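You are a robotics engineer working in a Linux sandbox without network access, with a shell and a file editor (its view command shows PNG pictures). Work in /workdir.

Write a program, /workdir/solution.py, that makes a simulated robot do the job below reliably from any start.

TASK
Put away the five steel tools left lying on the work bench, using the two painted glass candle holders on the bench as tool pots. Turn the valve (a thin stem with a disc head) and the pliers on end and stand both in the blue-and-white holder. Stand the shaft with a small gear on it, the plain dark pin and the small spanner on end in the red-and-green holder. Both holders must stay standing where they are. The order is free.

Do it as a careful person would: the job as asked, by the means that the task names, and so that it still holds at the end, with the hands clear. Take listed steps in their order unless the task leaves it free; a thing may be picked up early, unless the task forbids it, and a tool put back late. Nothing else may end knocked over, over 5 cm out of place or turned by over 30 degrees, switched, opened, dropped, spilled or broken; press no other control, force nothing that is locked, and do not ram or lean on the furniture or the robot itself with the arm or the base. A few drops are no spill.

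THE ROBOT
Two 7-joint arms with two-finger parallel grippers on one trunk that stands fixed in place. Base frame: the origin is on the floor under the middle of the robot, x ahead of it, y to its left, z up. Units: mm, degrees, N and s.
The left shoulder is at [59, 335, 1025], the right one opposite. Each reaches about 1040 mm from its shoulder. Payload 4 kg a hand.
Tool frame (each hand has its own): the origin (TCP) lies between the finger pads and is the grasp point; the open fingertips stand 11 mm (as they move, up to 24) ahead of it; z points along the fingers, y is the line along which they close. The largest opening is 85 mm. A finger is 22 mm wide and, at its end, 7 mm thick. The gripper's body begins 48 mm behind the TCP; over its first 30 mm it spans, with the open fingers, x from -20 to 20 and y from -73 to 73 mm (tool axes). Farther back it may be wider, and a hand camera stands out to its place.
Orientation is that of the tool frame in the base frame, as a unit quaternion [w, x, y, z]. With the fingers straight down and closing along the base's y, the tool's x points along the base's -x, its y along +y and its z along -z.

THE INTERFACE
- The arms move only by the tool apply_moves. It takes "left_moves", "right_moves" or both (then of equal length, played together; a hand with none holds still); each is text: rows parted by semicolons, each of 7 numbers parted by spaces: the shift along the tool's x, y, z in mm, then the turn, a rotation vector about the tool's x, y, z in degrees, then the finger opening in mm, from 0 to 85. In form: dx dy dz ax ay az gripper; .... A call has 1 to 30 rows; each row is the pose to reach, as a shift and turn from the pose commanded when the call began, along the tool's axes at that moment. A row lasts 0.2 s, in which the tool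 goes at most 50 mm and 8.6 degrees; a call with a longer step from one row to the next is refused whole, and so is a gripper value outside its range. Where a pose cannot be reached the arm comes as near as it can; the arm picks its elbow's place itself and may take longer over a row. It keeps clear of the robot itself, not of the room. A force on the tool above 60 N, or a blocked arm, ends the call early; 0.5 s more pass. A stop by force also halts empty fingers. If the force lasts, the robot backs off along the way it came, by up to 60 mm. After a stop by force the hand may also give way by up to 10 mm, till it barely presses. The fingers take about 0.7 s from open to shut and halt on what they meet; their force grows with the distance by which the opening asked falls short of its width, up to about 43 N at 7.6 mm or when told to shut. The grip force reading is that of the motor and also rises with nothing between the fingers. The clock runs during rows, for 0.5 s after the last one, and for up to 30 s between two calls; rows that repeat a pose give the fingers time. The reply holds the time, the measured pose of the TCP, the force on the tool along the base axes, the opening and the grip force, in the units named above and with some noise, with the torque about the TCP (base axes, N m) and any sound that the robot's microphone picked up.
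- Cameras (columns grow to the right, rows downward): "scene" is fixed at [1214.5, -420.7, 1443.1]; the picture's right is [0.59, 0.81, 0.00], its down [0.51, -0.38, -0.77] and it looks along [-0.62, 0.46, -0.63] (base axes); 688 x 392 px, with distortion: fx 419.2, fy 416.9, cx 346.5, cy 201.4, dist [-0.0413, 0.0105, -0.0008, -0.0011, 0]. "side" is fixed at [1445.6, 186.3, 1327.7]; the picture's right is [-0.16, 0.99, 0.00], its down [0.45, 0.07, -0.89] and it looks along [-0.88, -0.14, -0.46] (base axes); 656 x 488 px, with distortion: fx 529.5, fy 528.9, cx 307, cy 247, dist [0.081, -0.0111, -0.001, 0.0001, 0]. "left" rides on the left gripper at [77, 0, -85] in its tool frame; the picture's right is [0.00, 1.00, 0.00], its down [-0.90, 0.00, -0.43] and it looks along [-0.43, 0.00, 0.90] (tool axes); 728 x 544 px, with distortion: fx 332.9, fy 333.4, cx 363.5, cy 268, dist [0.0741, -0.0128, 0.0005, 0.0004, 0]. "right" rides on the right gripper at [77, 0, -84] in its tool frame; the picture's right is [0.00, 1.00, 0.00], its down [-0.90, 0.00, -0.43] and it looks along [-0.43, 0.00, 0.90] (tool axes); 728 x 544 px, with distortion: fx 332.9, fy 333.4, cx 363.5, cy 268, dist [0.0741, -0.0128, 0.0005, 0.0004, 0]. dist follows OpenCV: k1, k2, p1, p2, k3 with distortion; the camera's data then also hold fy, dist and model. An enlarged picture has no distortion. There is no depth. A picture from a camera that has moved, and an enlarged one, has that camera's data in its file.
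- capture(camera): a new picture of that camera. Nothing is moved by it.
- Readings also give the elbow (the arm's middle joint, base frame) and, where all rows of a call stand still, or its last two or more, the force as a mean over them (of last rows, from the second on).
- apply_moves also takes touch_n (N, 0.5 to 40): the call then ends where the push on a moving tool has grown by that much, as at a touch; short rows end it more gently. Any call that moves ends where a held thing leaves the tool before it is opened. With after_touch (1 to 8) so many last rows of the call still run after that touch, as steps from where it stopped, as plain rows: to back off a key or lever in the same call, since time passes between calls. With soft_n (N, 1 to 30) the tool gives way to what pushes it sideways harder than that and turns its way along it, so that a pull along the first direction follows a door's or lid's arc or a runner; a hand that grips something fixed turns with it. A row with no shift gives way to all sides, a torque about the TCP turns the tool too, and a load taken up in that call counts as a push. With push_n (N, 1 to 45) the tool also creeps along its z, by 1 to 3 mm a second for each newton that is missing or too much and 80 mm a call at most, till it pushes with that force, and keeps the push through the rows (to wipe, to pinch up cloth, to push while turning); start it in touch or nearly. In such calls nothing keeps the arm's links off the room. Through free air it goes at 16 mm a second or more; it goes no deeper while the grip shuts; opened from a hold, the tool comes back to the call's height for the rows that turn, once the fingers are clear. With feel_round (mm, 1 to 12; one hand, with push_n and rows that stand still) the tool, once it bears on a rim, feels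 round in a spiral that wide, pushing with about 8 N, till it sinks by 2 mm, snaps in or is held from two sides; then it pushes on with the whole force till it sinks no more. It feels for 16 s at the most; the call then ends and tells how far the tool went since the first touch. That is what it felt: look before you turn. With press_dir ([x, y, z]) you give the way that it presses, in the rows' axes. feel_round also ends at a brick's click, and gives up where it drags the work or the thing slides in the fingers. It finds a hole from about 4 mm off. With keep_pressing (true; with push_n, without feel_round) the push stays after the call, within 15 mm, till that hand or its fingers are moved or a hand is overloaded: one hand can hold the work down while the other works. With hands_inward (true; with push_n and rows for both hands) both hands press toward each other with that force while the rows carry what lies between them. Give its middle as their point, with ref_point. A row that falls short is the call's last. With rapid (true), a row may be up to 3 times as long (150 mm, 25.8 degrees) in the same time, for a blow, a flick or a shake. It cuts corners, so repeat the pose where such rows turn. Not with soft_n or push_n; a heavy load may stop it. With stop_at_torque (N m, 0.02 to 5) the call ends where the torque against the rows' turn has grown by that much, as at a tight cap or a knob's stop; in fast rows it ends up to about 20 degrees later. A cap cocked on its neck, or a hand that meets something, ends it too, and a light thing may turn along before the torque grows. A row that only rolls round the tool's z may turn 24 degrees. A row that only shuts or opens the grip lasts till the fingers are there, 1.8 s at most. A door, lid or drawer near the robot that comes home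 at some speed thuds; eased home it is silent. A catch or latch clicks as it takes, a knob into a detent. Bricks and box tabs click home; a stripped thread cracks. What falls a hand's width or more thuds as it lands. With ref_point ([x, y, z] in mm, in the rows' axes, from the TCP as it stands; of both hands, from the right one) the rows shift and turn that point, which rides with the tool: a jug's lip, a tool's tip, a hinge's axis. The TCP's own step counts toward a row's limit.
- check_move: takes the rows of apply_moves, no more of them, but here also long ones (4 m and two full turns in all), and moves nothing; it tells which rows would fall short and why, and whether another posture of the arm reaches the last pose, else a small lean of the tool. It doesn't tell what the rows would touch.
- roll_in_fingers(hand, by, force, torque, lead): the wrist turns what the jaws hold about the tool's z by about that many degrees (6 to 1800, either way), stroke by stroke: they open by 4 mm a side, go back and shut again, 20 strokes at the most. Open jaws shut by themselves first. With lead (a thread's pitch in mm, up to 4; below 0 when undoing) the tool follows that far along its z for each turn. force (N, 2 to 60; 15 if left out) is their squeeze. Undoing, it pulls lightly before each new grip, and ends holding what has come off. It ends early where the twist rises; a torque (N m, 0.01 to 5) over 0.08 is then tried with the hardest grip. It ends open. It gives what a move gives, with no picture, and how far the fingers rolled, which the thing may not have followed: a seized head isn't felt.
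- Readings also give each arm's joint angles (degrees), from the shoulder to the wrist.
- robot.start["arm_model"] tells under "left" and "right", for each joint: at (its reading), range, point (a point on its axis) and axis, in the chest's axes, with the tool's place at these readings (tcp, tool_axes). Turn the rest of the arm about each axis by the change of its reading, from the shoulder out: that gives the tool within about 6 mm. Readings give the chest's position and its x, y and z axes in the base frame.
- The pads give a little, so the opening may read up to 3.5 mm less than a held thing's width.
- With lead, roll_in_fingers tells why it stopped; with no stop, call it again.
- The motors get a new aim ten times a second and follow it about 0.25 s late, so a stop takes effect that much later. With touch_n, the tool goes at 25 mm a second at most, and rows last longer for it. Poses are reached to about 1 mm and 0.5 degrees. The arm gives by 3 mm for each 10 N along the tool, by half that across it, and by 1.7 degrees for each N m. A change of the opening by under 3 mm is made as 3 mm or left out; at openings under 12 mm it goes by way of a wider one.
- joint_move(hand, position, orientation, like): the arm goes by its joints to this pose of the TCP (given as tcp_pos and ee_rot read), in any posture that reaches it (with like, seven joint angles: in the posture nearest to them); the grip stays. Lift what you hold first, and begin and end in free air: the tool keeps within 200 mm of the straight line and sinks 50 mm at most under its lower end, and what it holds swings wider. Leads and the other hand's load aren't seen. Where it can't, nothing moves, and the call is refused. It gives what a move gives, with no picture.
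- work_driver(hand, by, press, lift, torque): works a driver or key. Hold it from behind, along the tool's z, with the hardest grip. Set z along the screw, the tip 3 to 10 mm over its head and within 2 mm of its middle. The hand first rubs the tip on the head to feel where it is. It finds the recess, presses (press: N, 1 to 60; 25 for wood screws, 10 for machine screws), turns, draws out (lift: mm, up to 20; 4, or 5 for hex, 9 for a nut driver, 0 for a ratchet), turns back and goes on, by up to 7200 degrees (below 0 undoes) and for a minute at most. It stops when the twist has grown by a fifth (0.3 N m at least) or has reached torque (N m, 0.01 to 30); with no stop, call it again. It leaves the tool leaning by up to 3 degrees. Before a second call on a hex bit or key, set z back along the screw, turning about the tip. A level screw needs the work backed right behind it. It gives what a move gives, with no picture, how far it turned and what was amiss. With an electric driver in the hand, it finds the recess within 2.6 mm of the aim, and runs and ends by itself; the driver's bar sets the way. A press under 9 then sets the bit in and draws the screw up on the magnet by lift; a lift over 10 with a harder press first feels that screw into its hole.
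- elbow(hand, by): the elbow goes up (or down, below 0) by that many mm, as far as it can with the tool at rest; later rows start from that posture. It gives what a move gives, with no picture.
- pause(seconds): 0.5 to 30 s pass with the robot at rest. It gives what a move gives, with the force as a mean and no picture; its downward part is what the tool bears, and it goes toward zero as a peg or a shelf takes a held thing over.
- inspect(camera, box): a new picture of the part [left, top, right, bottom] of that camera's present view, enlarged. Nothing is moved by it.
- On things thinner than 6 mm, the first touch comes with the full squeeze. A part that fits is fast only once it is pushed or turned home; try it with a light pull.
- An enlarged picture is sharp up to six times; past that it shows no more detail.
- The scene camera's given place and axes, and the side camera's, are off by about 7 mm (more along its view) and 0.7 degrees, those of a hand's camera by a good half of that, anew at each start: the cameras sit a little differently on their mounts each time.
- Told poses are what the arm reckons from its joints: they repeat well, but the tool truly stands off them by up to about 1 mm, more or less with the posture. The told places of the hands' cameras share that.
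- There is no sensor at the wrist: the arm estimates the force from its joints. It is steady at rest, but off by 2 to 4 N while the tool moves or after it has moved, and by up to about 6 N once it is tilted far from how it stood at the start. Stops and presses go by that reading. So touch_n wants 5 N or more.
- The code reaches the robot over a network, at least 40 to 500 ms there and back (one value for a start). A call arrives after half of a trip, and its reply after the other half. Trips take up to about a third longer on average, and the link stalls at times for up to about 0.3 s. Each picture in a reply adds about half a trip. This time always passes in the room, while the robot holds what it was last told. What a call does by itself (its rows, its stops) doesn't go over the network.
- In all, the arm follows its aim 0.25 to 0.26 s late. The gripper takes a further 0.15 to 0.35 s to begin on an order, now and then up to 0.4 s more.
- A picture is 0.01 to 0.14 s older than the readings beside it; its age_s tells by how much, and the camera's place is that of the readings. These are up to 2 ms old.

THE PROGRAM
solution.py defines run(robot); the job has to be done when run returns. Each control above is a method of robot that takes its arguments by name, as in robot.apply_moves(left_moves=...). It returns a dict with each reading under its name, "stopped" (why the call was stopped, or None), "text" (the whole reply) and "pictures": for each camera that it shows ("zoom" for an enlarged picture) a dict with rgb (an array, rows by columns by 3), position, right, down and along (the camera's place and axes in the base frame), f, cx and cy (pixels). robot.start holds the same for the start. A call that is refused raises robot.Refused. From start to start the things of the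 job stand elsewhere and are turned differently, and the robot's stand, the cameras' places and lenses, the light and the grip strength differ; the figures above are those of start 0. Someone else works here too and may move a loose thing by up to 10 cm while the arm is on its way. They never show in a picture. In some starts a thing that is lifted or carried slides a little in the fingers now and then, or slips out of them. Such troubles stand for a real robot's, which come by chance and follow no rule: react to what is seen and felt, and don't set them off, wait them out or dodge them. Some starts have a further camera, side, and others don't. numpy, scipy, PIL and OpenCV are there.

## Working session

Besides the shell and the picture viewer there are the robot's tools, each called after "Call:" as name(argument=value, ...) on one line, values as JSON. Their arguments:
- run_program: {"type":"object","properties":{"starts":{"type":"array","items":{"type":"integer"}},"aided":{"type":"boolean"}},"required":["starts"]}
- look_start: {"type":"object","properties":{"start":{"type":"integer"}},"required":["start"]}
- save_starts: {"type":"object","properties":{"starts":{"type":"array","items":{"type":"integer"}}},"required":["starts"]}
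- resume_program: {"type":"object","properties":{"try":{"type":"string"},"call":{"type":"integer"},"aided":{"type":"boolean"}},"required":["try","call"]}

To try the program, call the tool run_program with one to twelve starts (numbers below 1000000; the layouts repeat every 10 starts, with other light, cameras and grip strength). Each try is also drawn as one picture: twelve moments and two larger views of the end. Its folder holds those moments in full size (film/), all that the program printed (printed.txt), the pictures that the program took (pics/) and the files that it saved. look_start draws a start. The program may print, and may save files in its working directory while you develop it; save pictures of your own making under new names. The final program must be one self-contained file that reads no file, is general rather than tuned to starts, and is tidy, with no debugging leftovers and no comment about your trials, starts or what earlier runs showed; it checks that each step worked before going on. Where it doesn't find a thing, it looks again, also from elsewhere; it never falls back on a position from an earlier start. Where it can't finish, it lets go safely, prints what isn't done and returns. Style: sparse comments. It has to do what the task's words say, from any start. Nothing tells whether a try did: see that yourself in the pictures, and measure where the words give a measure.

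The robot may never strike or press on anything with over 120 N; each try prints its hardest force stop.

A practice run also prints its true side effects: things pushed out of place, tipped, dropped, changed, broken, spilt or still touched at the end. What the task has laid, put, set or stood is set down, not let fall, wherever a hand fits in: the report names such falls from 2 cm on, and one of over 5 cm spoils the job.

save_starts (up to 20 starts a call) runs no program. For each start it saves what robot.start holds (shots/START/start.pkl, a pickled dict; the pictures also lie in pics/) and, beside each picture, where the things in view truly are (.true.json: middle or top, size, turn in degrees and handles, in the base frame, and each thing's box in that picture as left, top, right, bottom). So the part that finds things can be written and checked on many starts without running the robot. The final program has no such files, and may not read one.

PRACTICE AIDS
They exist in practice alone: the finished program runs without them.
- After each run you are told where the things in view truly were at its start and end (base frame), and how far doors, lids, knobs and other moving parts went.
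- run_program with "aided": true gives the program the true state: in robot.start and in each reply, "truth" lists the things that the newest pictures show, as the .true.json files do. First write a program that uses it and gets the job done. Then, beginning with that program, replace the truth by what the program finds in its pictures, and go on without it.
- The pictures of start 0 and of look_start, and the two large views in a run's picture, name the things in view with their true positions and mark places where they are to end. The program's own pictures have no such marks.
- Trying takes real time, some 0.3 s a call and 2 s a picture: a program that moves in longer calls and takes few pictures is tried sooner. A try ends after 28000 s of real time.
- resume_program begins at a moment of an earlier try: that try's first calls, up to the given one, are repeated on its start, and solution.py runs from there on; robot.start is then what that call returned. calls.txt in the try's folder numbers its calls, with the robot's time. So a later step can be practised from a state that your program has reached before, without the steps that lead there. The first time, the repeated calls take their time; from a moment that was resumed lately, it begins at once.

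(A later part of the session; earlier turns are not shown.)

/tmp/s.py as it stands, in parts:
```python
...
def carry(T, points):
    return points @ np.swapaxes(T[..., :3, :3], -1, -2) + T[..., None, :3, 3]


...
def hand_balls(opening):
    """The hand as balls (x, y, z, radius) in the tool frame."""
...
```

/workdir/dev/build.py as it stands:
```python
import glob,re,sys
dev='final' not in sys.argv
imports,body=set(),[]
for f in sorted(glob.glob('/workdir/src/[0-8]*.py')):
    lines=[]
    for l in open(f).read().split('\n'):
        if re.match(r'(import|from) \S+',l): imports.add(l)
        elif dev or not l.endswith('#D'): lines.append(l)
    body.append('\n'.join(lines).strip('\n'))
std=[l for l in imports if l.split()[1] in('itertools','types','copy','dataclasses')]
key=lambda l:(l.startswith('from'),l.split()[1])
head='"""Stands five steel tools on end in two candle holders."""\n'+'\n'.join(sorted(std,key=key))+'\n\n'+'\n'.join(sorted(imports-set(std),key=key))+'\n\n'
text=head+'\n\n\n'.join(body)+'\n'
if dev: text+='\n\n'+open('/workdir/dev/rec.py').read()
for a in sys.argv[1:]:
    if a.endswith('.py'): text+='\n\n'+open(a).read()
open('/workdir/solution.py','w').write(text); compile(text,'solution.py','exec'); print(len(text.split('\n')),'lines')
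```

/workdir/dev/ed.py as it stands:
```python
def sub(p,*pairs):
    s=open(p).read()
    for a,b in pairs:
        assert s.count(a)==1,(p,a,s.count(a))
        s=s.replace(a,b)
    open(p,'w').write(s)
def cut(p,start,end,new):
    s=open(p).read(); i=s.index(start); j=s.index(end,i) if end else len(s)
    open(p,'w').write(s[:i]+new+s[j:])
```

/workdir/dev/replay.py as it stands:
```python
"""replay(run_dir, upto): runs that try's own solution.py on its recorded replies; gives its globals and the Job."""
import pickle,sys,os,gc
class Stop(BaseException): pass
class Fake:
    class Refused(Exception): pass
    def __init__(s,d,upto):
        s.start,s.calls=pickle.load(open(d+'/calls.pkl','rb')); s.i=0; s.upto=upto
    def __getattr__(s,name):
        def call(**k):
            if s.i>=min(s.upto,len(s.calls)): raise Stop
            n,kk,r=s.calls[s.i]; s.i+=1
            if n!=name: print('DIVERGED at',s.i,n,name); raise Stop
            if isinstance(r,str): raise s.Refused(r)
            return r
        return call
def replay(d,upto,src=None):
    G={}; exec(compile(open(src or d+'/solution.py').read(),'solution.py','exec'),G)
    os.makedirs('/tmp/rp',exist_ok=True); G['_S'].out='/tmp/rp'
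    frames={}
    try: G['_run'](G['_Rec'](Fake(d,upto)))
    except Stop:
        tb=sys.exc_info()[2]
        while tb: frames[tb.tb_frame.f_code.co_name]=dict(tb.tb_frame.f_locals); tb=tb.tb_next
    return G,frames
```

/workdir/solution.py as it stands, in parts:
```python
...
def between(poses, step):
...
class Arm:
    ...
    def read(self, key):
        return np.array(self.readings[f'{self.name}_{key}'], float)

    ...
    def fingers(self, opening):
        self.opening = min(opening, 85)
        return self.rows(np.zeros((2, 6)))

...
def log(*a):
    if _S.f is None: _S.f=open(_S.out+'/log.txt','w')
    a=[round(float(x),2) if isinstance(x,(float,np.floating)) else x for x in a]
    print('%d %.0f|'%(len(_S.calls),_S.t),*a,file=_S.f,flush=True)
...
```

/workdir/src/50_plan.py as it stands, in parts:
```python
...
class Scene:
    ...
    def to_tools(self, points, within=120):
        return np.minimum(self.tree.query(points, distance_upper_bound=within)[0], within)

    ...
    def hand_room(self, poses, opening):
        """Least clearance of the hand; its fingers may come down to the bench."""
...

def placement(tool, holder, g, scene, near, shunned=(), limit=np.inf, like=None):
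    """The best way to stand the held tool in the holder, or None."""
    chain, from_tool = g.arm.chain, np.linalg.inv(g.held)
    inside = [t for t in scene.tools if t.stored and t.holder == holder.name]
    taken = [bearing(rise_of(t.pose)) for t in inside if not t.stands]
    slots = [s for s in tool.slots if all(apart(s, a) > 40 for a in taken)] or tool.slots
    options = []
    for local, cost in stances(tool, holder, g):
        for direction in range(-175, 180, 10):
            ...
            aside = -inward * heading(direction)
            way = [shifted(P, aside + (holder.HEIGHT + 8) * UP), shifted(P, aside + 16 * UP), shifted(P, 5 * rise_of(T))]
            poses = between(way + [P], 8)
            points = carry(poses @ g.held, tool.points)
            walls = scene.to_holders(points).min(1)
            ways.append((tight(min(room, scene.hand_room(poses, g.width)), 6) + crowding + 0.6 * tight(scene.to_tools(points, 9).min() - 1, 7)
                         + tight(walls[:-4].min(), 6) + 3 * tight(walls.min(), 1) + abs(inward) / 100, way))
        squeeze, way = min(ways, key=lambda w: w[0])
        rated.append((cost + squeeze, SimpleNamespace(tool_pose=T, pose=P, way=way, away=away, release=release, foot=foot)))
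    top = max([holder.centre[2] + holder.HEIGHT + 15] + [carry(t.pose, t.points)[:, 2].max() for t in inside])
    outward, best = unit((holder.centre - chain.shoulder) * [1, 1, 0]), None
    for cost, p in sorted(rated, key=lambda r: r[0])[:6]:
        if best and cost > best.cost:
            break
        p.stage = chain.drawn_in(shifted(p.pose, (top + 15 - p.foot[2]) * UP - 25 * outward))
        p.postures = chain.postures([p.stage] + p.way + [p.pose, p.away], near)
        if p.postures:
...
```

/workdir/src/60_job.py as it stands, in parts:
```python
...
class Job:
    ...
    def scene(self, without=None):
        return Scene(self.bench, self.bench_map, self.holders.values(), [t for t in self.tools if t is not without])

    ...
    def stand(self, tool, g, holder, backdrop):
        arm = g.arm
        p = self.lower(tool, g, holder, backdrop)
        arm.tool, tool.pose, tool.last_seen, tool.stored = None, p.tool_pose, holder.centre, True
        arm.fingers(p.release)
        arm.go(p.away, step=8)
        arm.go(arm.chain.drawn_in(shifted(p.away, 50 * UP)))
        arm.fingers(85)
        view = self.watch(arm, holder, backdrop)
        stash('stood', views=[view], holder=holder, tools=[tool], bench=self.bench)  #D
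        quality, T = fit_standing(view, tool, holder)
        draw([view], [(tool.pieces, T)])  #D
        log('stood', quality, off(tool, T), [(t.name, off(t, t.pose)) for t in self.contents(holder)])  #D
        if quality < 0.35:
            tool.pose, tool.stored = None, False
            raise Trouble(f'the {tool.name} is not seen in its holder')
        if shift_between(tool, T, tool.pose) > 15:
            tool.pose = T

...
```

```bash
cd /workdir && cat > /tmp/p.py <<'E'
exec(open('dev/ed.py').read())
sub('src/50_plan.py',
('''def placement(tool, holder, g, scene, near, shunned=(), limit=np.inf, like=None):''',
'''def release_width(g, p, scene):
    """As wide as there is room for, so that no pad drags a tool that has rolled against it."""
    rooms = {g.width + more: scene.hand_room(between([p.pose, p.away], 10), g.width + more) for more in (9, 14, 19, 24)}
    return max(width for width, room in rooms.items() if room > min(7, max(rooms.values()) - 1))


def placement(tool, holder, g, scene, near, shunned=(), limit=np.inf, like=None):'''),
('away=away, release=release, foot=foot','away=away, foot=foot'))
sub('src/60_job.py',
('''        arm.tool, tool.pose, tool.last_seen, tool.stored = None, p.tool_pose, holder.centre, True
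        arm.fingers(p.release)
''','''        arm.tool, tool.pose, tool.last_seen, tool.stored = None, p.tool_pose, holder.centre, True
        arm.fingers(release_width(g, p, self.scene(tool)))
        log('release', arm.opening - g.width)  #D
'''))
E
python3 /tmp/p.py && python3 dev/build.py dev/e8.py && cat > /tmp/q.py <<'E'
import sys; sys.path.insert(0,'dev')
from replay import *
from multiprocessing import Pool
import os
def f(d):
    import replay as R
    G={}; exec(compile(open('solution.py').read(),'solution.py','exec'),G)
    out='/tmp/rp'+d[-3:]; os.makedirs(out,exist_ok=True); G['_S'].out=out
    try: G['_run'](G['_Rec'](Fake(d,999)))
    except Stop: pass
    G['_S'].f.flush()
    return d,[l.split()[-1] for l in open(out+'/log.txt') if '| release' in l]
with Pool(4) as p:
    for r in p.map(f,['runs/022_start%d'%s for s in (150,154,161,163)]): print(r)
E
nproc; timeout 550 python3 /tmp/q.py
```

```text
1577 lines
2
Setback: the fingers missed the spanner.
('runs/022_start150', ['9.0', '9', '24', '14', '24.0'])
('runs/022_start154', ['9.0', '9', '24', '14', '24.0'])
('runs/022_start161', ['9.0', '9', '24', '19', '24.0'])
('runs/022_start163', ['19.0', '24', '24', '14', '24.0'])
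```

```bash
cd /workdir && sed -i 's/^    return max(width for width, room in rooms.items()/    log("rooms", np.round(list(rooms.values()), 1))  #D\n&/' src/50_plan.py && python3 dev/build.py dev/e8.py && timeout 550 python3 /tmp/q.py >/dev/null; grep -h "rooms\|PLAN" /tmp/rp150/log.txt /tmp/rp154/log.txt /tmp/rp163/log.txt | cut -c1-100
```

```text
1578 lines
33 73| PLAN spanner right (1, -33, 23.6, 35, 1, 0, 0) 0.0 1.4
62 123| rooms [ 2.9  1.7  1.2 -0.3]
91 176| PLAN pin right (1, -37, 9, 35, 1, 0, 0) 0.0 2.9
121 229| rooms [ 4.3  2.4  0.4 -0.8]
151 284| PLAN gear shaft left (1, -40, 9, 35, 1, 0, 0) 0.0 1.1
181 337| rooms [12. 12. 12. 12.]
211 390| PLAN valve left (-1, 32, 6, 35, 1, 0, 0) 0.1 0.7
239 436| rooms [4.9 4.2 3.5 2.9]
267 488| PLAN pair of pliers left (1, -43, 19.4, 25, 1, 0, 0) 0.0 1.0
295 536| rooms [12. 12. 12. 12.]
37 86| PLAN spanner right (1, -33, 23.6, 35, 1, 0, 0) 0.0 1.2
65 135| rooms [4.8 3.5 2.7 2.9]
95 190| PLAN pin right (1, -37, 9, 45, 1, 0, 0) 0.7 1.5
124 239| rooms [5.2 3.9 3.2 3.4]
156 309| PLAN gear shaft left (1, -40, 9, 35, 1, 0, 0) 0.0 0.4
184 357| rooms [12. 12. 12. 12.]
214 411| PLAN valve left (-1, 32, 6, 35, 1, 0, 0) 0.8 0.8
242 459| rooms [8.2 7.4 6.7 5.9]
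272 516| PLAN pair of pliers left (1, -43, 19.4, 25, 1, 0, 0) 0.0 1.2
302 570| rooms [12. 12. 12. 12.]
40 100| PLAN spanner left (-1, 37, 9.3, 35, 1, 0, 0) 0.0 0.7
75 170| rooms [10.6  9.6  8.4  6.7]
108 240| PLAN pin right (-1, 37, 9, 7, 1, -14, 0) 8.3 3.3
135 293| rooms [4.3 4.2 4.3 4.9]
165 354| PLAN gear shaft left (1, -40, 9, 35, 1, 0, 0) 0.0 0.5
192 406| rooms [12. 12. 12. 12.]
219 458| PLAN valve left (-1, 32, 6, 35, 1, 0, 0) 0.7 0.8
247 509| rooms [8.2 7.8 6.8 5.5]
275 565| PLAN pair of pliers left (1, -43, 19.4, 25, 1, 0, 0) 0.0 1.0
305 618| rooms [12. 12. 12. 12.]
```

```bash
cd /workdir && cat > /tmp/p.py <<'E'
exec(open('dev/ed.py').read())
cut('src/50_plan.py','    rooms = {g.width + more','def placement(','''    for width in (g.width + 24, g.width + 19, g.width + 14):
        balls = hand_balls(width)
        if (scene.hand_room(between([p.pose, p.away], 10), width) > 3
                and (scene.to_tools(carry(p.pose, balls[:, :3])) - balls[:, 3]).min() > 8):
            return width
    return g.width + 9


''')
E
cat dev/ed.py; python3 /tmp/p.py && sed -n '/^def release_width/,/^def placement/p' src/50_plan.py && python3 dev/build.py dev/e8.py && timeout 550 python3 /tmp/q.py
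```

```text
def sub(p,*pairs):
    s=open(p).read()
    for a,b in pairs:
        assert s.count(a)==1,(p,a,s.count(a))
        s=s.replace(a,b)
    open(p,'w').write(s)
def cut(p,start,end,new):
    s=open(p).read(); i=s.index(start); j=s.index(end,i) if end else len(s)
    open(p,'w').write(s[:i]+new+s[j:])
def release_width(g, p, scene):
    """As wide as there is room for, so that no pad drags a tool that has rolled against it."""
    for width in (g.width + 24, g.width + 19, g.width + 14):
        balls = hand_balls(width)
        if (scene.hand_room(between([p.pose, p.away], 10), width) > 3
                and (scene.to_tools(carry(p.pose, balls[:, :3])) - balls[:, 3]).min() > 8):
            return width
    return g.width + 9


def placement(tool, holder, g, scene, near, shunned=(), limit=np.inf, like=None):
1581 lines
Setback: the fingers missed the spanner.
('runs/022_start150', ['9.0', '9', '24', '19', '24.0'])
('runs/022_start154', ['14.0', '14', '24', '24', '24.0'])
('runs/022_start161', ['9.0', '19', '24', '24', '24.0'])
('runs/022_start163', ['24.0', '24', '24', '24', '24.0'])
```

```bash
cd /workdir && python3 dev/build.py && tail -5 solution.py
```

```text
1545 lines
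        elif n=='holder': v=(v.name,v.centre.copy())
        elif n=='tools': v=[(t.name,t.pose.copy()) for t in v]
        d[n]=v
    d['truth']=_S.truth
    _pk.dump(d,open('%s%03d.pkl'%(tag,len(_S.calls)),'wb'))
```

Call:
run_program(starts=[170,171,172,173,174,175,176,177,178,179], aided=true)

```text
start 170: the program ran to its end; ended at 461 s after 217 calls; force stops 0; side effects: none; picture: runs/028_start170/film.png
truly, at the start (base frame, mm): engine valve middle [822.0, 154.0, 810.0], turned 32.0 degrees; candle holder top [706.0, 33.0, 806.0], turned 123.0 degrees; pinion shaft middle [714.0, 300.0, 812.0], turned -90.0 degrees; candle holder top [834.0, -175.0, 806.0], turned -142.0 degrees; steel drift pin middle [783.0, -300.0, 805.0], turned -90.0 degrees; old spanner middle [721.0, -200.0, 802.0], turned -90.0 degrees; pair of pliers middle [752.0, 424.0, 804.0], turned -90.0 degrees; painted candle holder middle [706.0, 33.0, 837.0], turned -175.0 degrees
truly, at the end (base frame, mm): engine valve middle [692.0, 34.0, 860.0], turned -177.0 degrees; candle holder top [706.0, 33.0, 806.0], turned 123.0 degrees; pinion shaft middle [814.0, -179.0, 862.0], turned 95.0 degrees; candle holder top [835.0, -177.0, 806.0], turned -140.0 degrees; steel drift pin middle [857.0, -186.0, 853.0], turned 75.0 degrees; old spanner middle [846.0, -152.0, 855.0], turned 157.0 degrees; pair of pliers middle [728.0, 24.0, 870.0], turned 83.0 degrees
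truly, parts that move: pliers handle turns from 0 (shut) to 28 (open) degrees: -0 at the start, -0 to 4.5 on the way, 4.5 at the end; brown fob key ring turns from -120 (shut) to 120 (open) degrees: -0.1 at the start, -0.1 to -0.1 on the way, -0.1 at the end; brown fob rivet slides from 0 (shut) to 3 (open) mm: 0 at the start, 0 to 0 on the way, 0 at the end; tag drawer slides from 0 (shut) to 320 (open) mm: 0 at the start, 0 to 0 on the way, 0 at the end; burnisher switch turns from 0 (shut) to 60 (open) degrees: 0 at the start, 0 to 0 on the way, 0 at the end; press lever turns from 0 (shut) to 63 (open) degrees: -0 at the start, -0 to -0 on the way, -0 at the end; burnishing wheel turns from 0 (shut) to 360 (open) degrees: -0 at the start, -0 to -0 on the way, -0 at the end; strap drawer slides from 0 (shut) to 320 (open) mm: 0 at the start, 0 to 0 on the way, 0 at the end
Setback: the fingers missed the pin.

start 171: the program ran to its end; ended at 437 s after 210 calls; force stops 0; side effects: none; picture: runs/028_start171/film.png
truly, at the start (base frame, mm): engine valve middle [822.0, 103.0, 810.0], turned 32.0 degrees; candle holder top [773.0, -92.0, 806.0], turned -179.0 degrees; pinion shaft middle [714.0, 250.0, 812.0], turned -90.0 degrees; candle holder top [846.0, -234.0, 806.0], turned -128.0 degrees; steel drift pin middle [783.0, -350.0, 805.0], turned -90.0 degrees; old spanner middle [721.0, -250.0, 802.0], turned -90.0 degrees; pair of pliers middle [752.0, 373.0, 804.0], turned -90.0 degrees; painted candle holder middle [773.0, -92.0, 837.0], turned -117.0 degrees; painted candle holder middle [846.0, -234.0, 837.0], turned -58.0 degrees; pliers handle middle [738.0, 365.0, 805.0], turned to -0.0 degrees (shut 0.0, open 28.0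)
truly, at the end (base frame, mm): engine valve middle [767.0, -92.0, 860.0], turned -169.0 degrees; candle holder top [773.0, -92.0, 806.0], turned -179.0 degrees; pinion shaft middle [826.0, -235.0, 862.0], turned 64.0 degrees; candle holder top [846.0, -234.0, 806.0], turned -128.0 degrees; steel drift pin middle [864.0, -216.0, 853.0], turned 119.0 degrees; old spanner middle [870.0, -249.0, 855.0], turned 54.0 degrees; pair of pliers middle [797.0, -103.0, 884.0], turned 74.0 degrees
truly, parts that move: pliers handle turns from 0 (shut) to 28 (open) degrees: -0 at the start, -0 to 0.1 on the way, 0.1 at the end; tag drawer slides from 0 (shut) to 320 (open) mm: 0 at the start, 0 to 0 on the way, 0 at the end; press lever turns from 0 (shut) to 63 (open) degrees: -0 at the start, -0 to -0 on the way, -0 at the end; burnisher switch turns from 0 (shut) to 60 (open) degrees: 0 at the start, 0 to 0 on the way, 0 at the end; brown fob key ring turns from -120 (shut) to 120 (open) degrees: -0.1 at the start, -0.1 to -0.1 on the way, -0.1 at the end; strap drawer slides from 0 (shut) to 320 (open) mm: 0 at the start, 0 to 0 on the way, 0 at the end; teal fob key ring turns from -120 (shut) to 120 (open) degrees: -0.1 at the start, -0.1 to -0.1 on the way, -0.1 at the end; brown fob rivet slides from 0 (shut) to 3 (open) mm: 0 at the start, 0 to 0 on the way, 0 at the end

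start 172: the program ran to its end; ended at 373 s after 207 calls; force stops 0; side effects: none; picture: runs/028_start172/film.png
truly, at the start (base frame, mm): engine valve middle [722.0, 104.0, 810.0], turned 32.0 degrees; candle holder top [633.0, -45.0, 806.0], turned -123.0 degrees; pinion shaft middle [614.0, 250.0, 812.0], turned -90.0 degrees; candle holder top [733.0, -266.0, 806.0], turned -125.0 degrees; steel drift pin middle [683.0, -350.0, 805.0], turned -90.0 degrees; old spanner middle [621.0, -250.0, 802.0], turned -90.0 degrees; pair of pliers middle [652.0, 374.0, 804.0], turned -90.0 degrees; painted candle holder middle [633.0, -45.0, 837.0], turned -60.0 degrees; pliers handle middle [638.0, 365.0, 805.0], turned to -0.0 degrees (shut 0.0, open 28.0); painted candle holder middle [733.0, -266.0, 837.0], turned -55.0 degrees
truly, at the end (base frame, mm): engine valve middle [627.0, -45.0, 860.0], turned -173.0 degrees; candle holder top [634.0, -45.0, 806.0], turned -123.0 degrees; pinion shaft middle [713.0, -267.0, 862.0], turned 92.0 degrees; candle holder top [733.0, -265.0, 806.0], turned -125.0 degrees; steel drift pin middle [745.0, -243.0, 853.0], turned 145.0 degrees; old spanner middle [756.0, -282.0, 855.0], turned 53.0 degrees; pair of pliers middle [657.0, -56.0, 884.0], turned 75.0 degrees; painted candle holder middle [733.0, -265.0, 837.0], turned -55.0 degrees; pliers handle middle [660.0, -48.0, 898.0], turned to 0.1 degrees (shut 0.0, open 28.0)
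truly, parts that move: pliers handle turns from 0 (shut) to 28 (open) degrees: -0 at the start, -0 to 0.1 on the way, 0.1 at the end; press lever turns from 0 (shut) to 63 (open) degrees: -0 at the start, -0 to -0 on the way, -0 at the end; burnishing wheel turns from 0 (shut) to 360 (open) degrees: -0 at the start, -0 to -0 on the way, -0 at the end; burnisher switch turns from 0 (shut) to 60 (open) degrees: 0 at the start, 0 to 0 on the way, 0 at the end; press ram slides from 0 (shut) to 30 (open) mm: 0 at the start, 0 to 0 on the way, 0 at the end; brown fob key ring turns from -120 (shut) to 120 (open) degrees: -0.1 at the start, -0.1 to -0.1 on the way, -0.1 at the end; brown fob rivet slides from 0 (shut) to 3 (open) mm: 0 at the start, 0 to 0 on the way, 0 at the end; strap drawer slides from 0 (shut) to 320 (open) mm: 0 at the start, 0 to 0 on the way, 0 at the end

start 173: the program ran to its end; ended at 709 s after 312 calls; force stops 0; side effects: none; picture: runs/028_start173/film.png
truly, at the start (base frame, mm): engine valve middle [772.0, 154.0, 810.0], turned 32.0 degrees; candle holder top [642.0, 28.0, 806.0], turned -87.0 degrees; pinion shaft middle [664.0, 300.0, 812.0], turned -90.0 degrees; candle holder top [794.0, -161.0, 806.0], turned 53.0 degrees; steel drift pin middle [733.0, -300.0, 805.0], turned -90.0 degrees; old spanner middle [671.0, -200.0, 802.0], turned -90.0 degrees; pair of pliers middle [702.0, 424.0, 804.0], turned -90.0 degrees; painted candle holder middle [642.0, 28.0, 837.0], turned -25.0 degrees; pliers handle middle [688.0, 415.0, 805.0], turned to -0.0 degrees (shut 0.0, open 28.0)
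truly, at the end (base frame, mm): engine valve middle [549.0, 88.0, 801.0], turned 56.0 degrees; candle holder top [642.0, 28.0, 806.0], turned -87.0 degrees; pinion shaft middle [773.0, -164.0, 862.0], turned 93.0 degrees; candle holder top [793.0, -162.0, 806.0], turned 51.0 degrees; steel drift pin middle [804.0, -139.0, 853.0], turned 140.0 degrees; old spanner middle [814.0, -179.0, 855.0], turned -127.0 degrees; pair of pliers middle [668.0, 21.0, 884.0], turned 85.0 degrees
truly, parts that move: pliers handle turns from 0 (shut) to 28 (open) degrees: -0 at the start, -0 to -0 on the way, 0 at the end; brown fob key ring turns from -120 (shut) to 120 (open) degrees: -0.1 at the start, -0.1 to -0.1 on the way, -0.1 at the end; brown fob rivet slides from 0 (shut) to 3 (open) mm: 0 at the start, 0 to 0 on the way, 0 at the end; burnisher switch turns from 0 (shut) to 60 (open) degrees: 0 at the start, 0 to 0 on the way, 0 at the end; press lever turns from 0 (shut) to 63 (open) degrees: -0 at the start, -0 to -0 on the way, -0 at the end; strap drawer slides from 0 (shut) to 320 (open) mm: 0 at the start, 0 to 0 on the way, 0 at the end; teal fob rivet slides from 0 (shut) to 3 (open) mm: 0 at the start, 0 to 0 on the way, 0 at the end; teal fob key ring turns from -120 (shut) to 120 (open) degrees: -0.1 at the start, -0.1 to -0.1 on the way, -0.1 at the end
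Setback: the spanner slipped.
Setback: the valve slipped.
Setback: the valve is gone from its place.
Setback: it was not found.
Setback: it was not found.
The valve is not known to be in its holder: it was not found.

start 174: the program ran to its end; ended at 418 s after 219 calls; force stops 0; side effects: none; picture: runs/028_start174/film.png
truly, at the start (base frame, mm): engine valve middle [772.0, 104.0, 810.0], turned 32.0 degrees; candle holder top [634.0, -25.0, 806.0], turned 169.0 degrees; pinion shaft middle [664.0, 250.0, 812.0], turned -90.0 degrees; candle holder top [797.0, -91.0, 806.0], turned -87.0 degrees; steel drift pin middle [733.0, -350.0, 805.0], turned -90.0 degrees; old spanner middle [671.0, -250.0, 802.0], turned -90.0 degrees; pair of pliers middle [702.0, 373.0, 804.0], turned -90.0 degrees; painted candle holder middle [634.0, -25.0, 837.0], turned -129.0 degrees; painted candle holder middle [797.0, -91.0, 837.0], turned -17.0 degrees; pliers handle middle [688.0, 365.0, 805.0], turned to -0.0 degrees (shut 0.0, open 28.0)
truly, at the end (base frame, mm): engine valve middle [626.0, -25.0, 860.0], turned -172.0 degrees; candle holder top [635.0, -26.0, 806.0], turned 170.0 degrees; pinion shaft middle [779.0, -96.0, 862.0], turned 91.0 degrees; candle holder top [799.0, -91.0, 806.0], turned -90.0 degrees; steel drift pin middle [820.0, -105.0, 853.0], turned 124.0 degrees; old spanner middle [812.0, -67.0, 855.0], turned 153.0 degrees; pair of pliers middle [657.0, -39.0, 884.0], turned 75.0 degrees
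truly, parts that move: pliers handle turns from 0 (shut) to 28 (open) degrees: -0 at the start, -0 to 0.2 on the way, 0.2 at the end; tag drawer slides from 0 (shut) to 320 (open) mm: 0 at the start, 0 to 0 on the way, 0 at the end; brown fob key ring turns from -120 (shut) to 120 (open) degrees: -0.1 at the start, -0.1 to -0.1 on the way, -0.1 at the end; press lever turns from 0 (shut) to 63 (open) degrees: -0 at the start, -0 to -0 on the way, -0 at the end; burnishing wheel turns from 0 (shut) to 360 (open) degrees: -0 at the start, -0 to -0 on the way, -0 at the end; burnisher switch turns from 0 (shut) to 60 (open) degrees: 0 at the start, 0 to 0 on the way, 0 at the end; brown fob rivet slides from 0 (shut) to 3 (open) mm: 0 at the start, 0 to 0 on the way, 0 at the end; teal fob key ring turns from -120 (shut) to 120 (open) degrees: -0.1 at the start, -0.1 to -0.1 on the way, -0.1 at the end
Setback: the fingers missed the pin.

start 175: the program ran to its end; ended at 387 s after 202 calls; force stops 0; side effects: none; picture: runs/028_start175/film.png
truly, at the start (base frame, mm): engine valve middle [772.0, 54.0, 810.0], turned 32.0 degrees; candle holder top [622.0, -62.0, 806.0], turned -175.0 degrees; pinion shaft middle [664.0, 200.0, 812.0], turned -90.0 degrees; candle holder top [764.0, -126.0, 806.0], turned 98.0 degrees; steel drift pin middle [733.0, -400.0, 805.0], turned -90.0 degrees; old spanner middle [671.0, -300.0, 802.0], turned -90.0 degrees; pair of pliers middle [702.0, 323.0, 804.0], turned -90.0 degrees; painted candle holder middle [622.0, -62.0, 837.0], turned -113.0 degrees; painted candle holder middle [764.0, -126.0, 837.0], turned 167.0 degrees; pliers handle middle [688.0, 315.0, 805.0], turned to -0.0 degrees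 (shut 0.0, open 28.0)
truly, at the end (base frame, mm): engine valve middle [616.0, -62.0, 860.0], turned -173.0 degrees; candle holder top [622.0, -62.0, 806.0], turned -175.0 degrees; pinion shaft middle [744.0, -129.0, 862.0], turned 96.0 degrees; candle holder top [764.0, -126.0, 806.0], turned 98.0 degrees; steel drift pin middle [785.0, -141.0, 853.0], turned 75.0 degrees; old spanner middle [776.0, -102.0, 855.0], turned 155.0 degrees; pair of pliers middle [647.0, -74.0, 884.0], turned 76.0 degrees; pliers handle middle [649.0, -65.0, 898.0], turned to 0.0 degrees (shut 0.0, open 28.0)
truly, parts that move: pliers handle turns from 0 (shut) to 28 (open) degrees: -0 at the start, -0 to -0 on the way, 0 at the end; tag drawer slides from 0 (shut) to 320 (open) mm: 0 at the start, 0 to 0 on the way, 0 at the end; press lever turns from 0 (shut) to 63 (open) degrees: -0 at the start, -0 to -0 on the way, -0 at the end; burnishing wheel turns from 0 (shut) to 360 (open) degrees: -0 at the start, -0 to -0 on the way, -0 at the end; brown fob key ring turns from -120 (shut) to 120 (open) degrees: -0.1 at the start, -0.1 to -0.1 on the way, -0.1 at the end; brown fob rivet slides from 0 (shut) to 3 (open) mm: 0 at the start, 0 to 0 on the way, 0 at the end; teal fob key ring turns from -120 (shut) to 120 (open) degrees: -0.1 at the start, -0.1 to -0.1 on the way, -0.1 at the end; teal fob rivet slides from 0 (shut) to 3 (open) mm: 0 at the start, 0 to 0 on the way, 0 at the end

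start 176: the program ran to its end; ended at 508 s after 245 calls; force stops 0; side effects: none; picture: runs/028_start176/film.png
truly, at the start (base frame, mm): engine valve middle [772.0, 104.0, 810.0], turned 32.0 degrees; candle holder top [676.0, 6.0, 806.0], turned -136.0 degrees; pinion shaft middle [664.0, 250.0, 812.0], turned -90.0 degrees; candle holder top [770.0, -137.0, 806.0], turned 39.0 degrees; steel drift pin middle [733.0, -350.0, 805.0], turned -90.0 degrees; old spanner middle [671.0, -250.0, 802.0], turned -90.0 degrees; pair of pliers middle [702.0, 373.0, 804.0], turned -90.0 degrees; painted candle holder middle [676.0, 6.0, 837.0], turned -74.0 degrees; pliers handle middle [688.0, 365.0, 805.0], turned to -0.0 degrees (shut 0.0, open 28.0); care card middle [885.0, 128.0, 801.0], turned -90.0 degrees
truly, at the end (base frame, mm): engine valve middle [669.0, 7.0, 860.0], turned -172.0 degrees; candle holder top [676.0, 6.0, 806.0], turned -136.0 degrees; pinion shaft middle [749.0, -138.0, 862.0], turned 27.0 degrees; candle holder top [770.0, -137.0, 806.0], turned 39.0 degrees; steel drift pin middle [793.0, -147.0, 853.0], turned 80.0 degrees; old spanner middle [778.0, -111.0, 855.0], turned 155.0 degrees; pair of pliers middle [700.0, -3.0, 884.0], turned 75.0 degrees
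truly, parts that move: pliers handle turns from 0 (shut) to 28 (open) degrees: -0 at the start, -0 to -0 on the way, 0 at the end; tag drawer slides from 0 (shut) to 320 (open) mm: 0 at the start, 0 to 0 on the way, 0 at the end; brown fob key ring turns from -120 (shut) to 120 (open) degrees: -0.1 at the start, -0.1 to -0.1 on the way, -0.1 at the end; press lever turns from 0 (shut) to 63 (open) degrees: -0 at the start, -0 to -0 on the way, -0 at the end; burnishing wheel turns from 0 (shut) to 360 (open) degrees: -0 at the start, -0 to -0 on the way, -0 at the end; burnisher switch turns from 0 (shut) to 60 (open) degrees: 0 at the start, 0 to 0 on the way, 0 at the end; teal fob key ring turns from -120 (shut) to 120 (open) degrees: -0.1 at the start, -0.1 to -0.1 on the way, -0.1 at the end; strap drawer slides from 0 (shut) to 320 (open) mm: 0 at the start, 0 to 0 on the way, 0 at the end
Setback: the gear shaft slipped.
Setback: the gear shaft slipped.

start 177: the program ran to its end; ended at 402 s after 219 calls; force stops 0; side effects: none; picture: runs/028_start177/film.png
truly, at the start (base frame, mm): engine valve middle [722.0, 54.0, 810.0], turned 32.0 degrees; candle holder top [721.0, -152.0, 806.0], turned -88.0 degrees; pinion shaft middle [614.0, 200.0, 812.0], turned -90.0 degrees; candle holder top [750.0, -298.0, 806.0], turned 32.0 degrees; steel drift pin middle [683.0, -400.0, 805.0], turned -90.0 degrees; old spanner middle [621.0, -300.0, 802.0], turned -90.0 degrees; pair of pliers middle [652.0, 323.0, 804.0], turned -90.0 degrees; pliers handle middle [638.0, 315.0, 805.0], turned to -0.0 degrees (shut 0.0, open 28.0); painted candle holder middle [721.0, -152.0, 837.0], turned -26.0 degrees
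truly, at the end (base frame, mm): engine valve middle [714.0, -151.0, 860.0], turned -172.0 degrees; candle holder top [721.0, -152.0, 806.0], turned -88.0 degrees; pinion shaft middle [730.0, -298.0, 862.0], turned 95.0 degrees; candle holder top [750.0, -296.0, 806.0], turned 29.0 degrees; steel drift pin middle [764.0, -275.0, 853.0], turned 109.0 degrees; old spanner middle [772.0, -311.0, 855.0], turned 53.0 degrees; pair of pliers middle [746.0, -160.0, 884.0], turned 75.0 degrees; painted candle holder middle [750.0, -296.0, 837.0], turned 99.0 degrees; pliers handle middle [748.0, -152.0, 898.0], turned to 0.0 degrees (shut 0.0, open 28.0); painted candle holder middle [721.0, -152.0, 837.0], turned -26.0 degrees
truly, parts that move: pliers handle turns from 0 (shut) to 28 (open) degrees: -0 at the start, -0 to -0 on the way, 0 at the end; tag drawer slides from 0 (shut) to 320 (open) mm: 0 at the start, 0 to 0 on the way, 0 at the end; press lever turns from 0 (shut) to 63 (open) degrees: -0 at the start, -0 to -0 on the way, -0 at the end; burnishing wheel turns from 0 (shut) to 360 (open) degrees: -0 at the start, -0 to -0 on the way, -0 at the end; press ram slides from 0 (shut) to 30 (open) mm: 0 at the start, 0 to 0 on the way, 0 at the end; brown fob key ring turns from -120 (shut) to 120 (open) degrees: -0.1 at the start, -0.1 to -0.1 on the way, -0.1 at the end; brown fob rivet slides from 0 (shut) to 3 (open) mm: 0 at the start, 0 to 0 on the way, 0 at the end; teal fob rivet slides from 0 (shut) to 3 (open) mm: 0 at the start, 0 to 0 on the way, 0 at the end
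Setback: the pin is not where it was.

start 178: the program ran to its end; ended at 454 s after 223 calls; force stops 0; side effects: none; picture: runs/028_start178/film.png
truly, at the start (base frame, mm): engine valve middle [772.0, 104.0, 810.0], turned 32.0 degrees; candle holder top [687.0, -41.0, 806.0], turned -112.0 degrees; pinion shaft middle [664.0, 250.0, 812.0], turned -90.0 degrees; candle holder top [793.0, -247.0, 806.0], turned 108.0 degrees; steel drift pin middle [733.0, -350.0, 805.0], turned -90.0 degrees; old spanner middle [671.0, -250.0, 802.0], turned -90.0 degrees; pair of pliers middle [702.0, 373.0, 804.0], turned -90.0 degrees; painted candle holder middle [687.0, -41.0, 837.0], turned -49.0 degrees; painted candle holder middle [793.0, -247.0, 837.0], turned 178.0 degrees; pliers handle middle [688.0, 365.0, 805.0], turned to -0.0 degrees (shut 0.0, open 28.0)
truly, at the end (base frame, mm): engine valve middle [678.0, -41.0, 860.0], turned -173.0 degrees; candle holder top [687.0, -41.0, 806.0], turned -111.0 degrees; pinion shaft middle [773.0, -247.0, 862.0], turned 93.0 degrees; candle holder top [793.0, -248.0, 806.0], turned 109.0 degrees; steel drift pin middle [815.0, -259.0, 853.0], turned 73.0 degrees; old spanner middle [808.0, -225.0, 855.0], turned 155.0 degrees; pair of pliers middle [714.0, -39.0, 884.0], turned -95.0 degrees; painted candle holder middle [793.0, -248.0, 837.0], turned 179.0 degrees
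truly, parts that move: pliers handle turns from 0 (shut) to 28 (open) degrees: -0 at the start, -0 to -0 on the way, 0 at the end; tag drawer slides from 0 (shut) to 320 (open) mm: 0 at the start, 0 to 0 on the way, 0 at the end; brown fob key ring turns from -120 (shut) to 120 (open) degrees: -0.1 at the start, -0.1 to -0.1 on the way, -0.1 at the end; press lever turns from 0 (shut) to 63 (open) degrees: -0 at the start, -0 to -0 on the way, -0 at the end; burnishing wheel turns from 0 (shut) to 360 (open) degrees: -0 at the start, -0 to -0 on the way, -0 at the end; burnisher switch turns from 0 (shut) to 60 (open) degrees: 0 at the start, 0 to 0 on the way, 0 at the end; brown fob rivet slides from 0 (shut) to 3 (open) mm: 0 at the start, 0 to 0 on the way, 0 at the end; teal fob key ring turns from -120 (shut) to 120 (open) degrees: -0.1 at the start, -0.1 to -0.1 on the way, -0.1 at the end
Setback: the pair of pliers slipped.

start 179: the program ran to its end; ended at 374 s after 201 calls; force stops 0; side effects: none; picture: runs/028_start179/film.png
truly, at the start (base frame, mm): engine valve middle [772.0, 154.0, 810.0], turned 32.0 degrees; candle holder top [658.0, 59.0, 806.0], turned 27.0 degrees; pinion shaft middle [664.0, 300.0, 812.0], turned -90.0 degrees; candle holder top [781.0, -92.0, 806.0], turned 146.0 degrees; steel drift pin middle [733.0, -300.0, 805.0], turned -90.0 degrees; old spanner middle [671.0, -200.0, 802.0], turned -90.0 degrees; pair of pliers middle [702.0, 424.0, 804.0], turned -90.0 degrees; painted candle holder middle [658.0, 59.0, 837.0], turned 90.0 degrees; pliers handle middle [688.0, 415.0, 805.0], turned to -0.0 degrees (shut 0.0, open 28.0); painted candle holder middle [781.0, -92.0, 837.0], turned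 -144.0 degrees
truly, at the end (base frame, mm): engine valve middle [651.0, 60.0, 860.0], turned -172.0 degrees; candle holder top [658.0, 59.0, 806.0], turned 27.0 degrees; pinion shaft middle [761.0, -94.0, 862.0], turned 88.0 degrees; candle holder top [781.0, -92.0, 806.0], turned 146.0 degrees; steel drift pin middle [795.0, -71.0, 853.0], turned 132.0 degrees; old spanner middle [802.0, -110.0, 855.0], turned 54.0 degrees; pair of pliers middle [684.0, 52.0, 884.0], turned 85.0 degrees; pliers handle middle [685.0, 61.0, 898.0], turned to 0.1 degrees (shut 0.0, open 28.0)
truly, parts that move: pliers handle turns from 0 (shut) to 28 (open) degrees: -0 at the start, -0 to 0.1 on the way, 0.1 at the end; brown fob key ring turns from -120 (shut) to 120 (open) degrees: -0.1 at the start, -0.1 to -0.1 on the way, -0.1 at the end; burnisher switch turns from 0 (shut) to 60 (open) degrees: 0 at the start, 0 to 0 on the way, 0 at the end; press lever turns from 0 (shut) to 63 (open) degrees: -0 at the start, -0 to -0 on the way, -0 at the end; strap drawer slides from 0 (shut) to 320 (open) mm: 0 at the start, 0 to 0 on the way, 0 at the end; teal fob key ring turns from -120 (shut) to 120 (open) degrees: -0.1 at the start, -0.1 to -0.1 on the way, -0.1 at the end; brown fob rivet slides from 0 (shut) to 3 (open) mm: 0 at the start, 0 to 0 on the way, 0 at the end; teal fob rivet slides from 0 (shut) to 3 (open) mm: 0 at the start, 0 to 0 on the way, 0 at the end
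```

```bash
cd /workdir && python3 dev/sm.py 028 170 173 174| cut -c1-250; sed -n '/PLAN valve/,/PLAN pair/p' runs/028_start173/log.txt | cut -c1-200 | head -60; ls runs/028_start173/film
```

```text
028_start170 
  18 spanner r q.96(2>0) q.91(0>0) f0.0 S.97 6 
  54 pin right [68 the fingers missed the pin ] 
  73 pin right q.96(1>0) q.97(0>1) f0.7 S.94 6/9 
  108 shaft lef q.99(1>1) q.96(1>1) f0.6 S.96 6/9/6 
  144 valve lef q.96(2>1) q.96(1>0) f-0.5 S.99 180 
  178 pliers le q.89(4>4) q.93(4>4) f1.6 S.94 180/36 | 217 461| END real 724 cpu 38
028_start173 
  18 spanner r SLIP[ 661  -246.2  934.7] [34 the spanner slipped ] 
  38 spanner r q.96(6>0) q.97(1>1) f-1.6 S.97 7 
  71 pin right q.98(1>0) q.98(1>0) f0.0 S.99 7/7 
  108 shaft lef q.0(2>1) q.99(0>1) f-1.7 S.99 7/7/8 
  145 valve lef SLIP[ 650.2  181.9 1024.6] [163 the valve slipped ] 
  188 valve rig [194 the valve is gone from its place ] [236 it was not found ] 
  236 pliers le q.96(4>3) q.93(3>3) f2.9 S.89 3 [311 it was not found ] | 312 709| END real 1037 cpu 127
028_start174 
  18 spanner r q.9(1>1) q.94(1>1) f-1.1 S.99 6 
  54 pin right [69 the fingers missed the pin ] 
  74 pin right q.98(2>2) q.0(1>2) f1.8 S.98 6/6 
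  108 shaft lef q.97(1>1) q.97(1>1) f-2.5 S.96 6/6/7 
  144 valve lef q.97(2>2) q.98(2>2) f-3.1 S.95 180 
  180 pliers le q.96(5>4) q.86(4>4) f-1.5 S.84 180/3 | 219 418| END real 675 cpu 38
145 276| PLAN valve left (-1, 32, 6, 35, 1, 0, 0) 0.6 0.8
145 276| travel left 5 [-12.  70. -35.  26.  -3.  86.  87.] [764. 217. 914.]
150 293| post 2.7 [   0.  260. -150.] [ 0.1  1.  -0. ]
150 293| travel right 1 [-29.  64. -34.  71. -47.  74. 123.] [ 641. -167.  966.]
152 294| spot valve 0.9 [771.4 153.6 810.6] 91.6 err[-0.6 -0.4  0.6] tilt 82/8
155 305| touch 800.21 stopped in row 19 (left hand): the force on the tool changed by as much as was asked; the commanded pose now lies on the row's line, as far along as the tool got [ 2.6 -0.7  3.4]
157 306| spot valve 0.77 [771.6 154.3 810.6] 91.4 err[-0.4  0.3  0.6] tilt 82/8
159 308| grip 6.1 6 29.7 [ 2.2 -0.2  2.2] [ 0.4 -0.7 -0.5]
161 310| backdrop [1. 1.]
161 310| route (0, 90, 70) True [220. 172. 151. 129. 104. 114.]
161 310| travel left 3 [ 20.  33. -36. 118. 117.  58.  44.] [591.  42. 995.]
163 316| STOP joint_move stopped (left hand): the held thing left the tool; the commanded pose is now the measured one
163 316| SOUND heard: thud, thud
163 316| SLIP 0.0 [ 650.2  181.9 1024.6] stopped (left hand): the held thing left the tool; the commanded pose is now the measured one
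163 316| TROUBLE the valve slipped 
167 320| travel right 3 [-51.  -2. -34. 106. -10.  53.  21.] [ 466. -400. 1090.]
170 332| travel left 2 [-12.  19. -34.  91.  13.  51.  -5.] [ 573.  195. 1043.]
173 337| travel left 4 [ -46.   19.  -61.   88. -160.  -65.  -12.] [ 539.  331. 1093.]
178 353| travel left 2 [ -13.   49.  -40.   34. -153.  -89.  -78.] [ 736.  335. 1078.]
181 361| travel left 4 [-26.   6. -34.  99.   8.  50. -11.] [ 528.  300. 1090.]
186 378| travel left 1 [  3.  31. -34.  73.  22.  59. -13.] [ 624.   87. 1052.]
188 384| spot valve 0.57 [545.5  86.5 810.6] -162.6 err[-3.5 -1.5  9.6] tilt 73/8
188 384| PLAN valve right (-1, 32, 6, 35, 1, 0, 0) 4.0 0.9
188 384| travel right 3 [  29.   35.  -37.  105. -104.  -42.   83.] [484.  67. 914.]
191 400| post 3.1 [   0. -260. -150.] [ 0.3  1.  -0. ]
191 400| travel left 2 [-20.  45. -34.  60. -20.  77. -90.] [ 641.  173. 1051.]
194 405| UNSEEN
194 405| TROUBLE the valve is gone from its place 
197 406| travel right 3 [-51.  -2. -34. 106. -10.  53.  21.] [ 466. -400. 1090.]
200 418| travel left 2 [-12.  19. -34.  91.  13.  51.  -5.] [ 573.  195. 1043.]
203 424| travel left 4 [ -46.   19.  -61.   88. -160.  -65.  -12.] [ 539.  331. 1093.]
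208 440| travel left 2 [ -13.   49.  -40.   34. -153.  -89.  -78.] [ 736.  335. 1078.]
211 447| travel left 4 [-26.   6. -34.  99.   8.  50. -11.] [ 528.  300. 1090.]
216 464| travel left 1 [  3.  31. -34.  73.  22.  59. -13.] [ 624.   87. 1052.]
218 469| travel left 2 [-51.  -2. -34. 106. -10.  53.  21.] [ 466.  400. 1090.]
220 476| travel right 2 [  3.  31. -34.  73.  22.  59. -13.] [ 624.  -87. 1052.]
223 480| travel right 4 [ -46.   19.  -61.   88. -160.  -65.  -12.] [ 539. -331. 1093.]
228 496| travel right 2 [ -13.   49.  -40.   34. -153.  -89.  -78.] [ 736. -335. 1078.]
231 505| travel right 4 [-26.   6. -34.  99.   8.  50. -11.] [ 528. -300. 1090.]
236 526| TROUBLE it was not found 
236 526| PLAN pair of pliers left (1, -43, 19.4, 25, 1, 0, 0) 0.0 1.0
00_0s.png
01_26s.png
02_64s.png
03_103s.png
04_131s.png
05_164s.png
06_206s.png
07_264s.png
08_326s.png
09_461s.png
10_576s.png
11_709s.png
```

View /workdir/runs/028_start173/film.png

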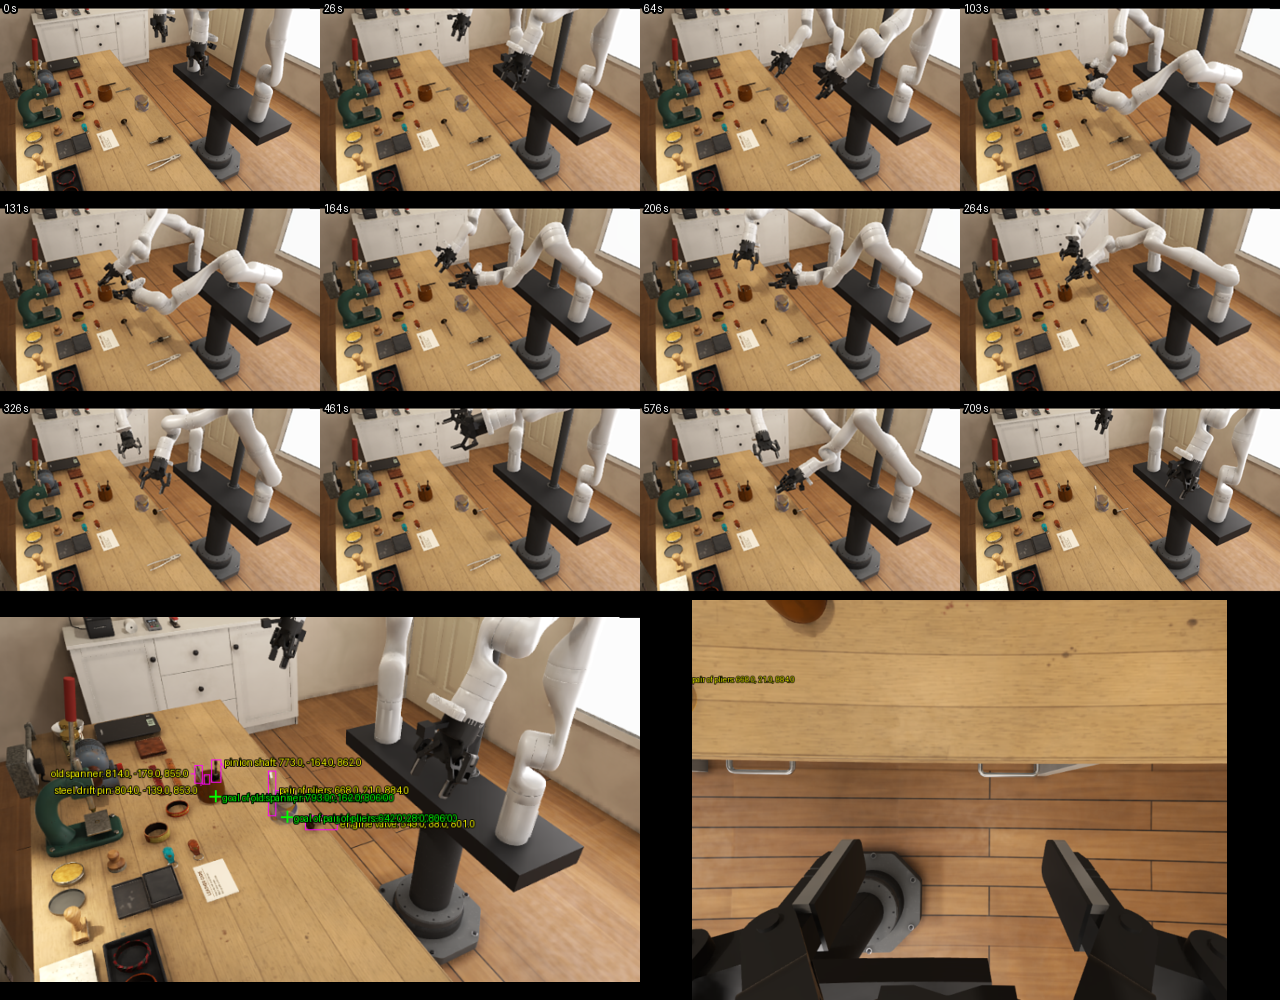

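```bash
cd /workdir && python3 dev/pics.py runs/028_start173 188,194,173,203 2 728; cat dev/pics.py | head -20
```

```text
"""pics.py run first last [cols width]: montage of the pictures taken in those calls"""
import sys,pickle,numpy as np,cv2
d=sys.argv[1]; start,calls=pickle.load(open(d+'/calls.pkl','rb'))
idx=[]
for a in sys.argv[2].split(','):
    lo,_,hi=a.partition('-'); idx+=range(int(lo),int(hi or lo)+1)
cols=int(sys.argv[3]) if len(sys.argv)>3 else 3; w=int(sys.argv[4]) if len(sys.argv)>4 else 520
ims=[]
for i in idx:
    n,k,r=calls[i-1]
    if isinstance(r,dict) and n in('capture','inspect'):
        for c,p in r['pictures'].items():
            im=cv2.resize(p['rgb'][...,::-1],(w,w*3//4),interpolation=cv2.INTER_AREA); cv2.putText(im,f"{i} {n} {k['camera']}",(5,18),0,0.6,(0,255,255),2); ims.append(im)
while len(ims)%cols: ims.append(ims[0]*0)
cv2.imwrite('/tmp/m.png',np.vstack([np.hstack(ims[i:i+cols]) for i in range(0,len(ims),cols)]))
```

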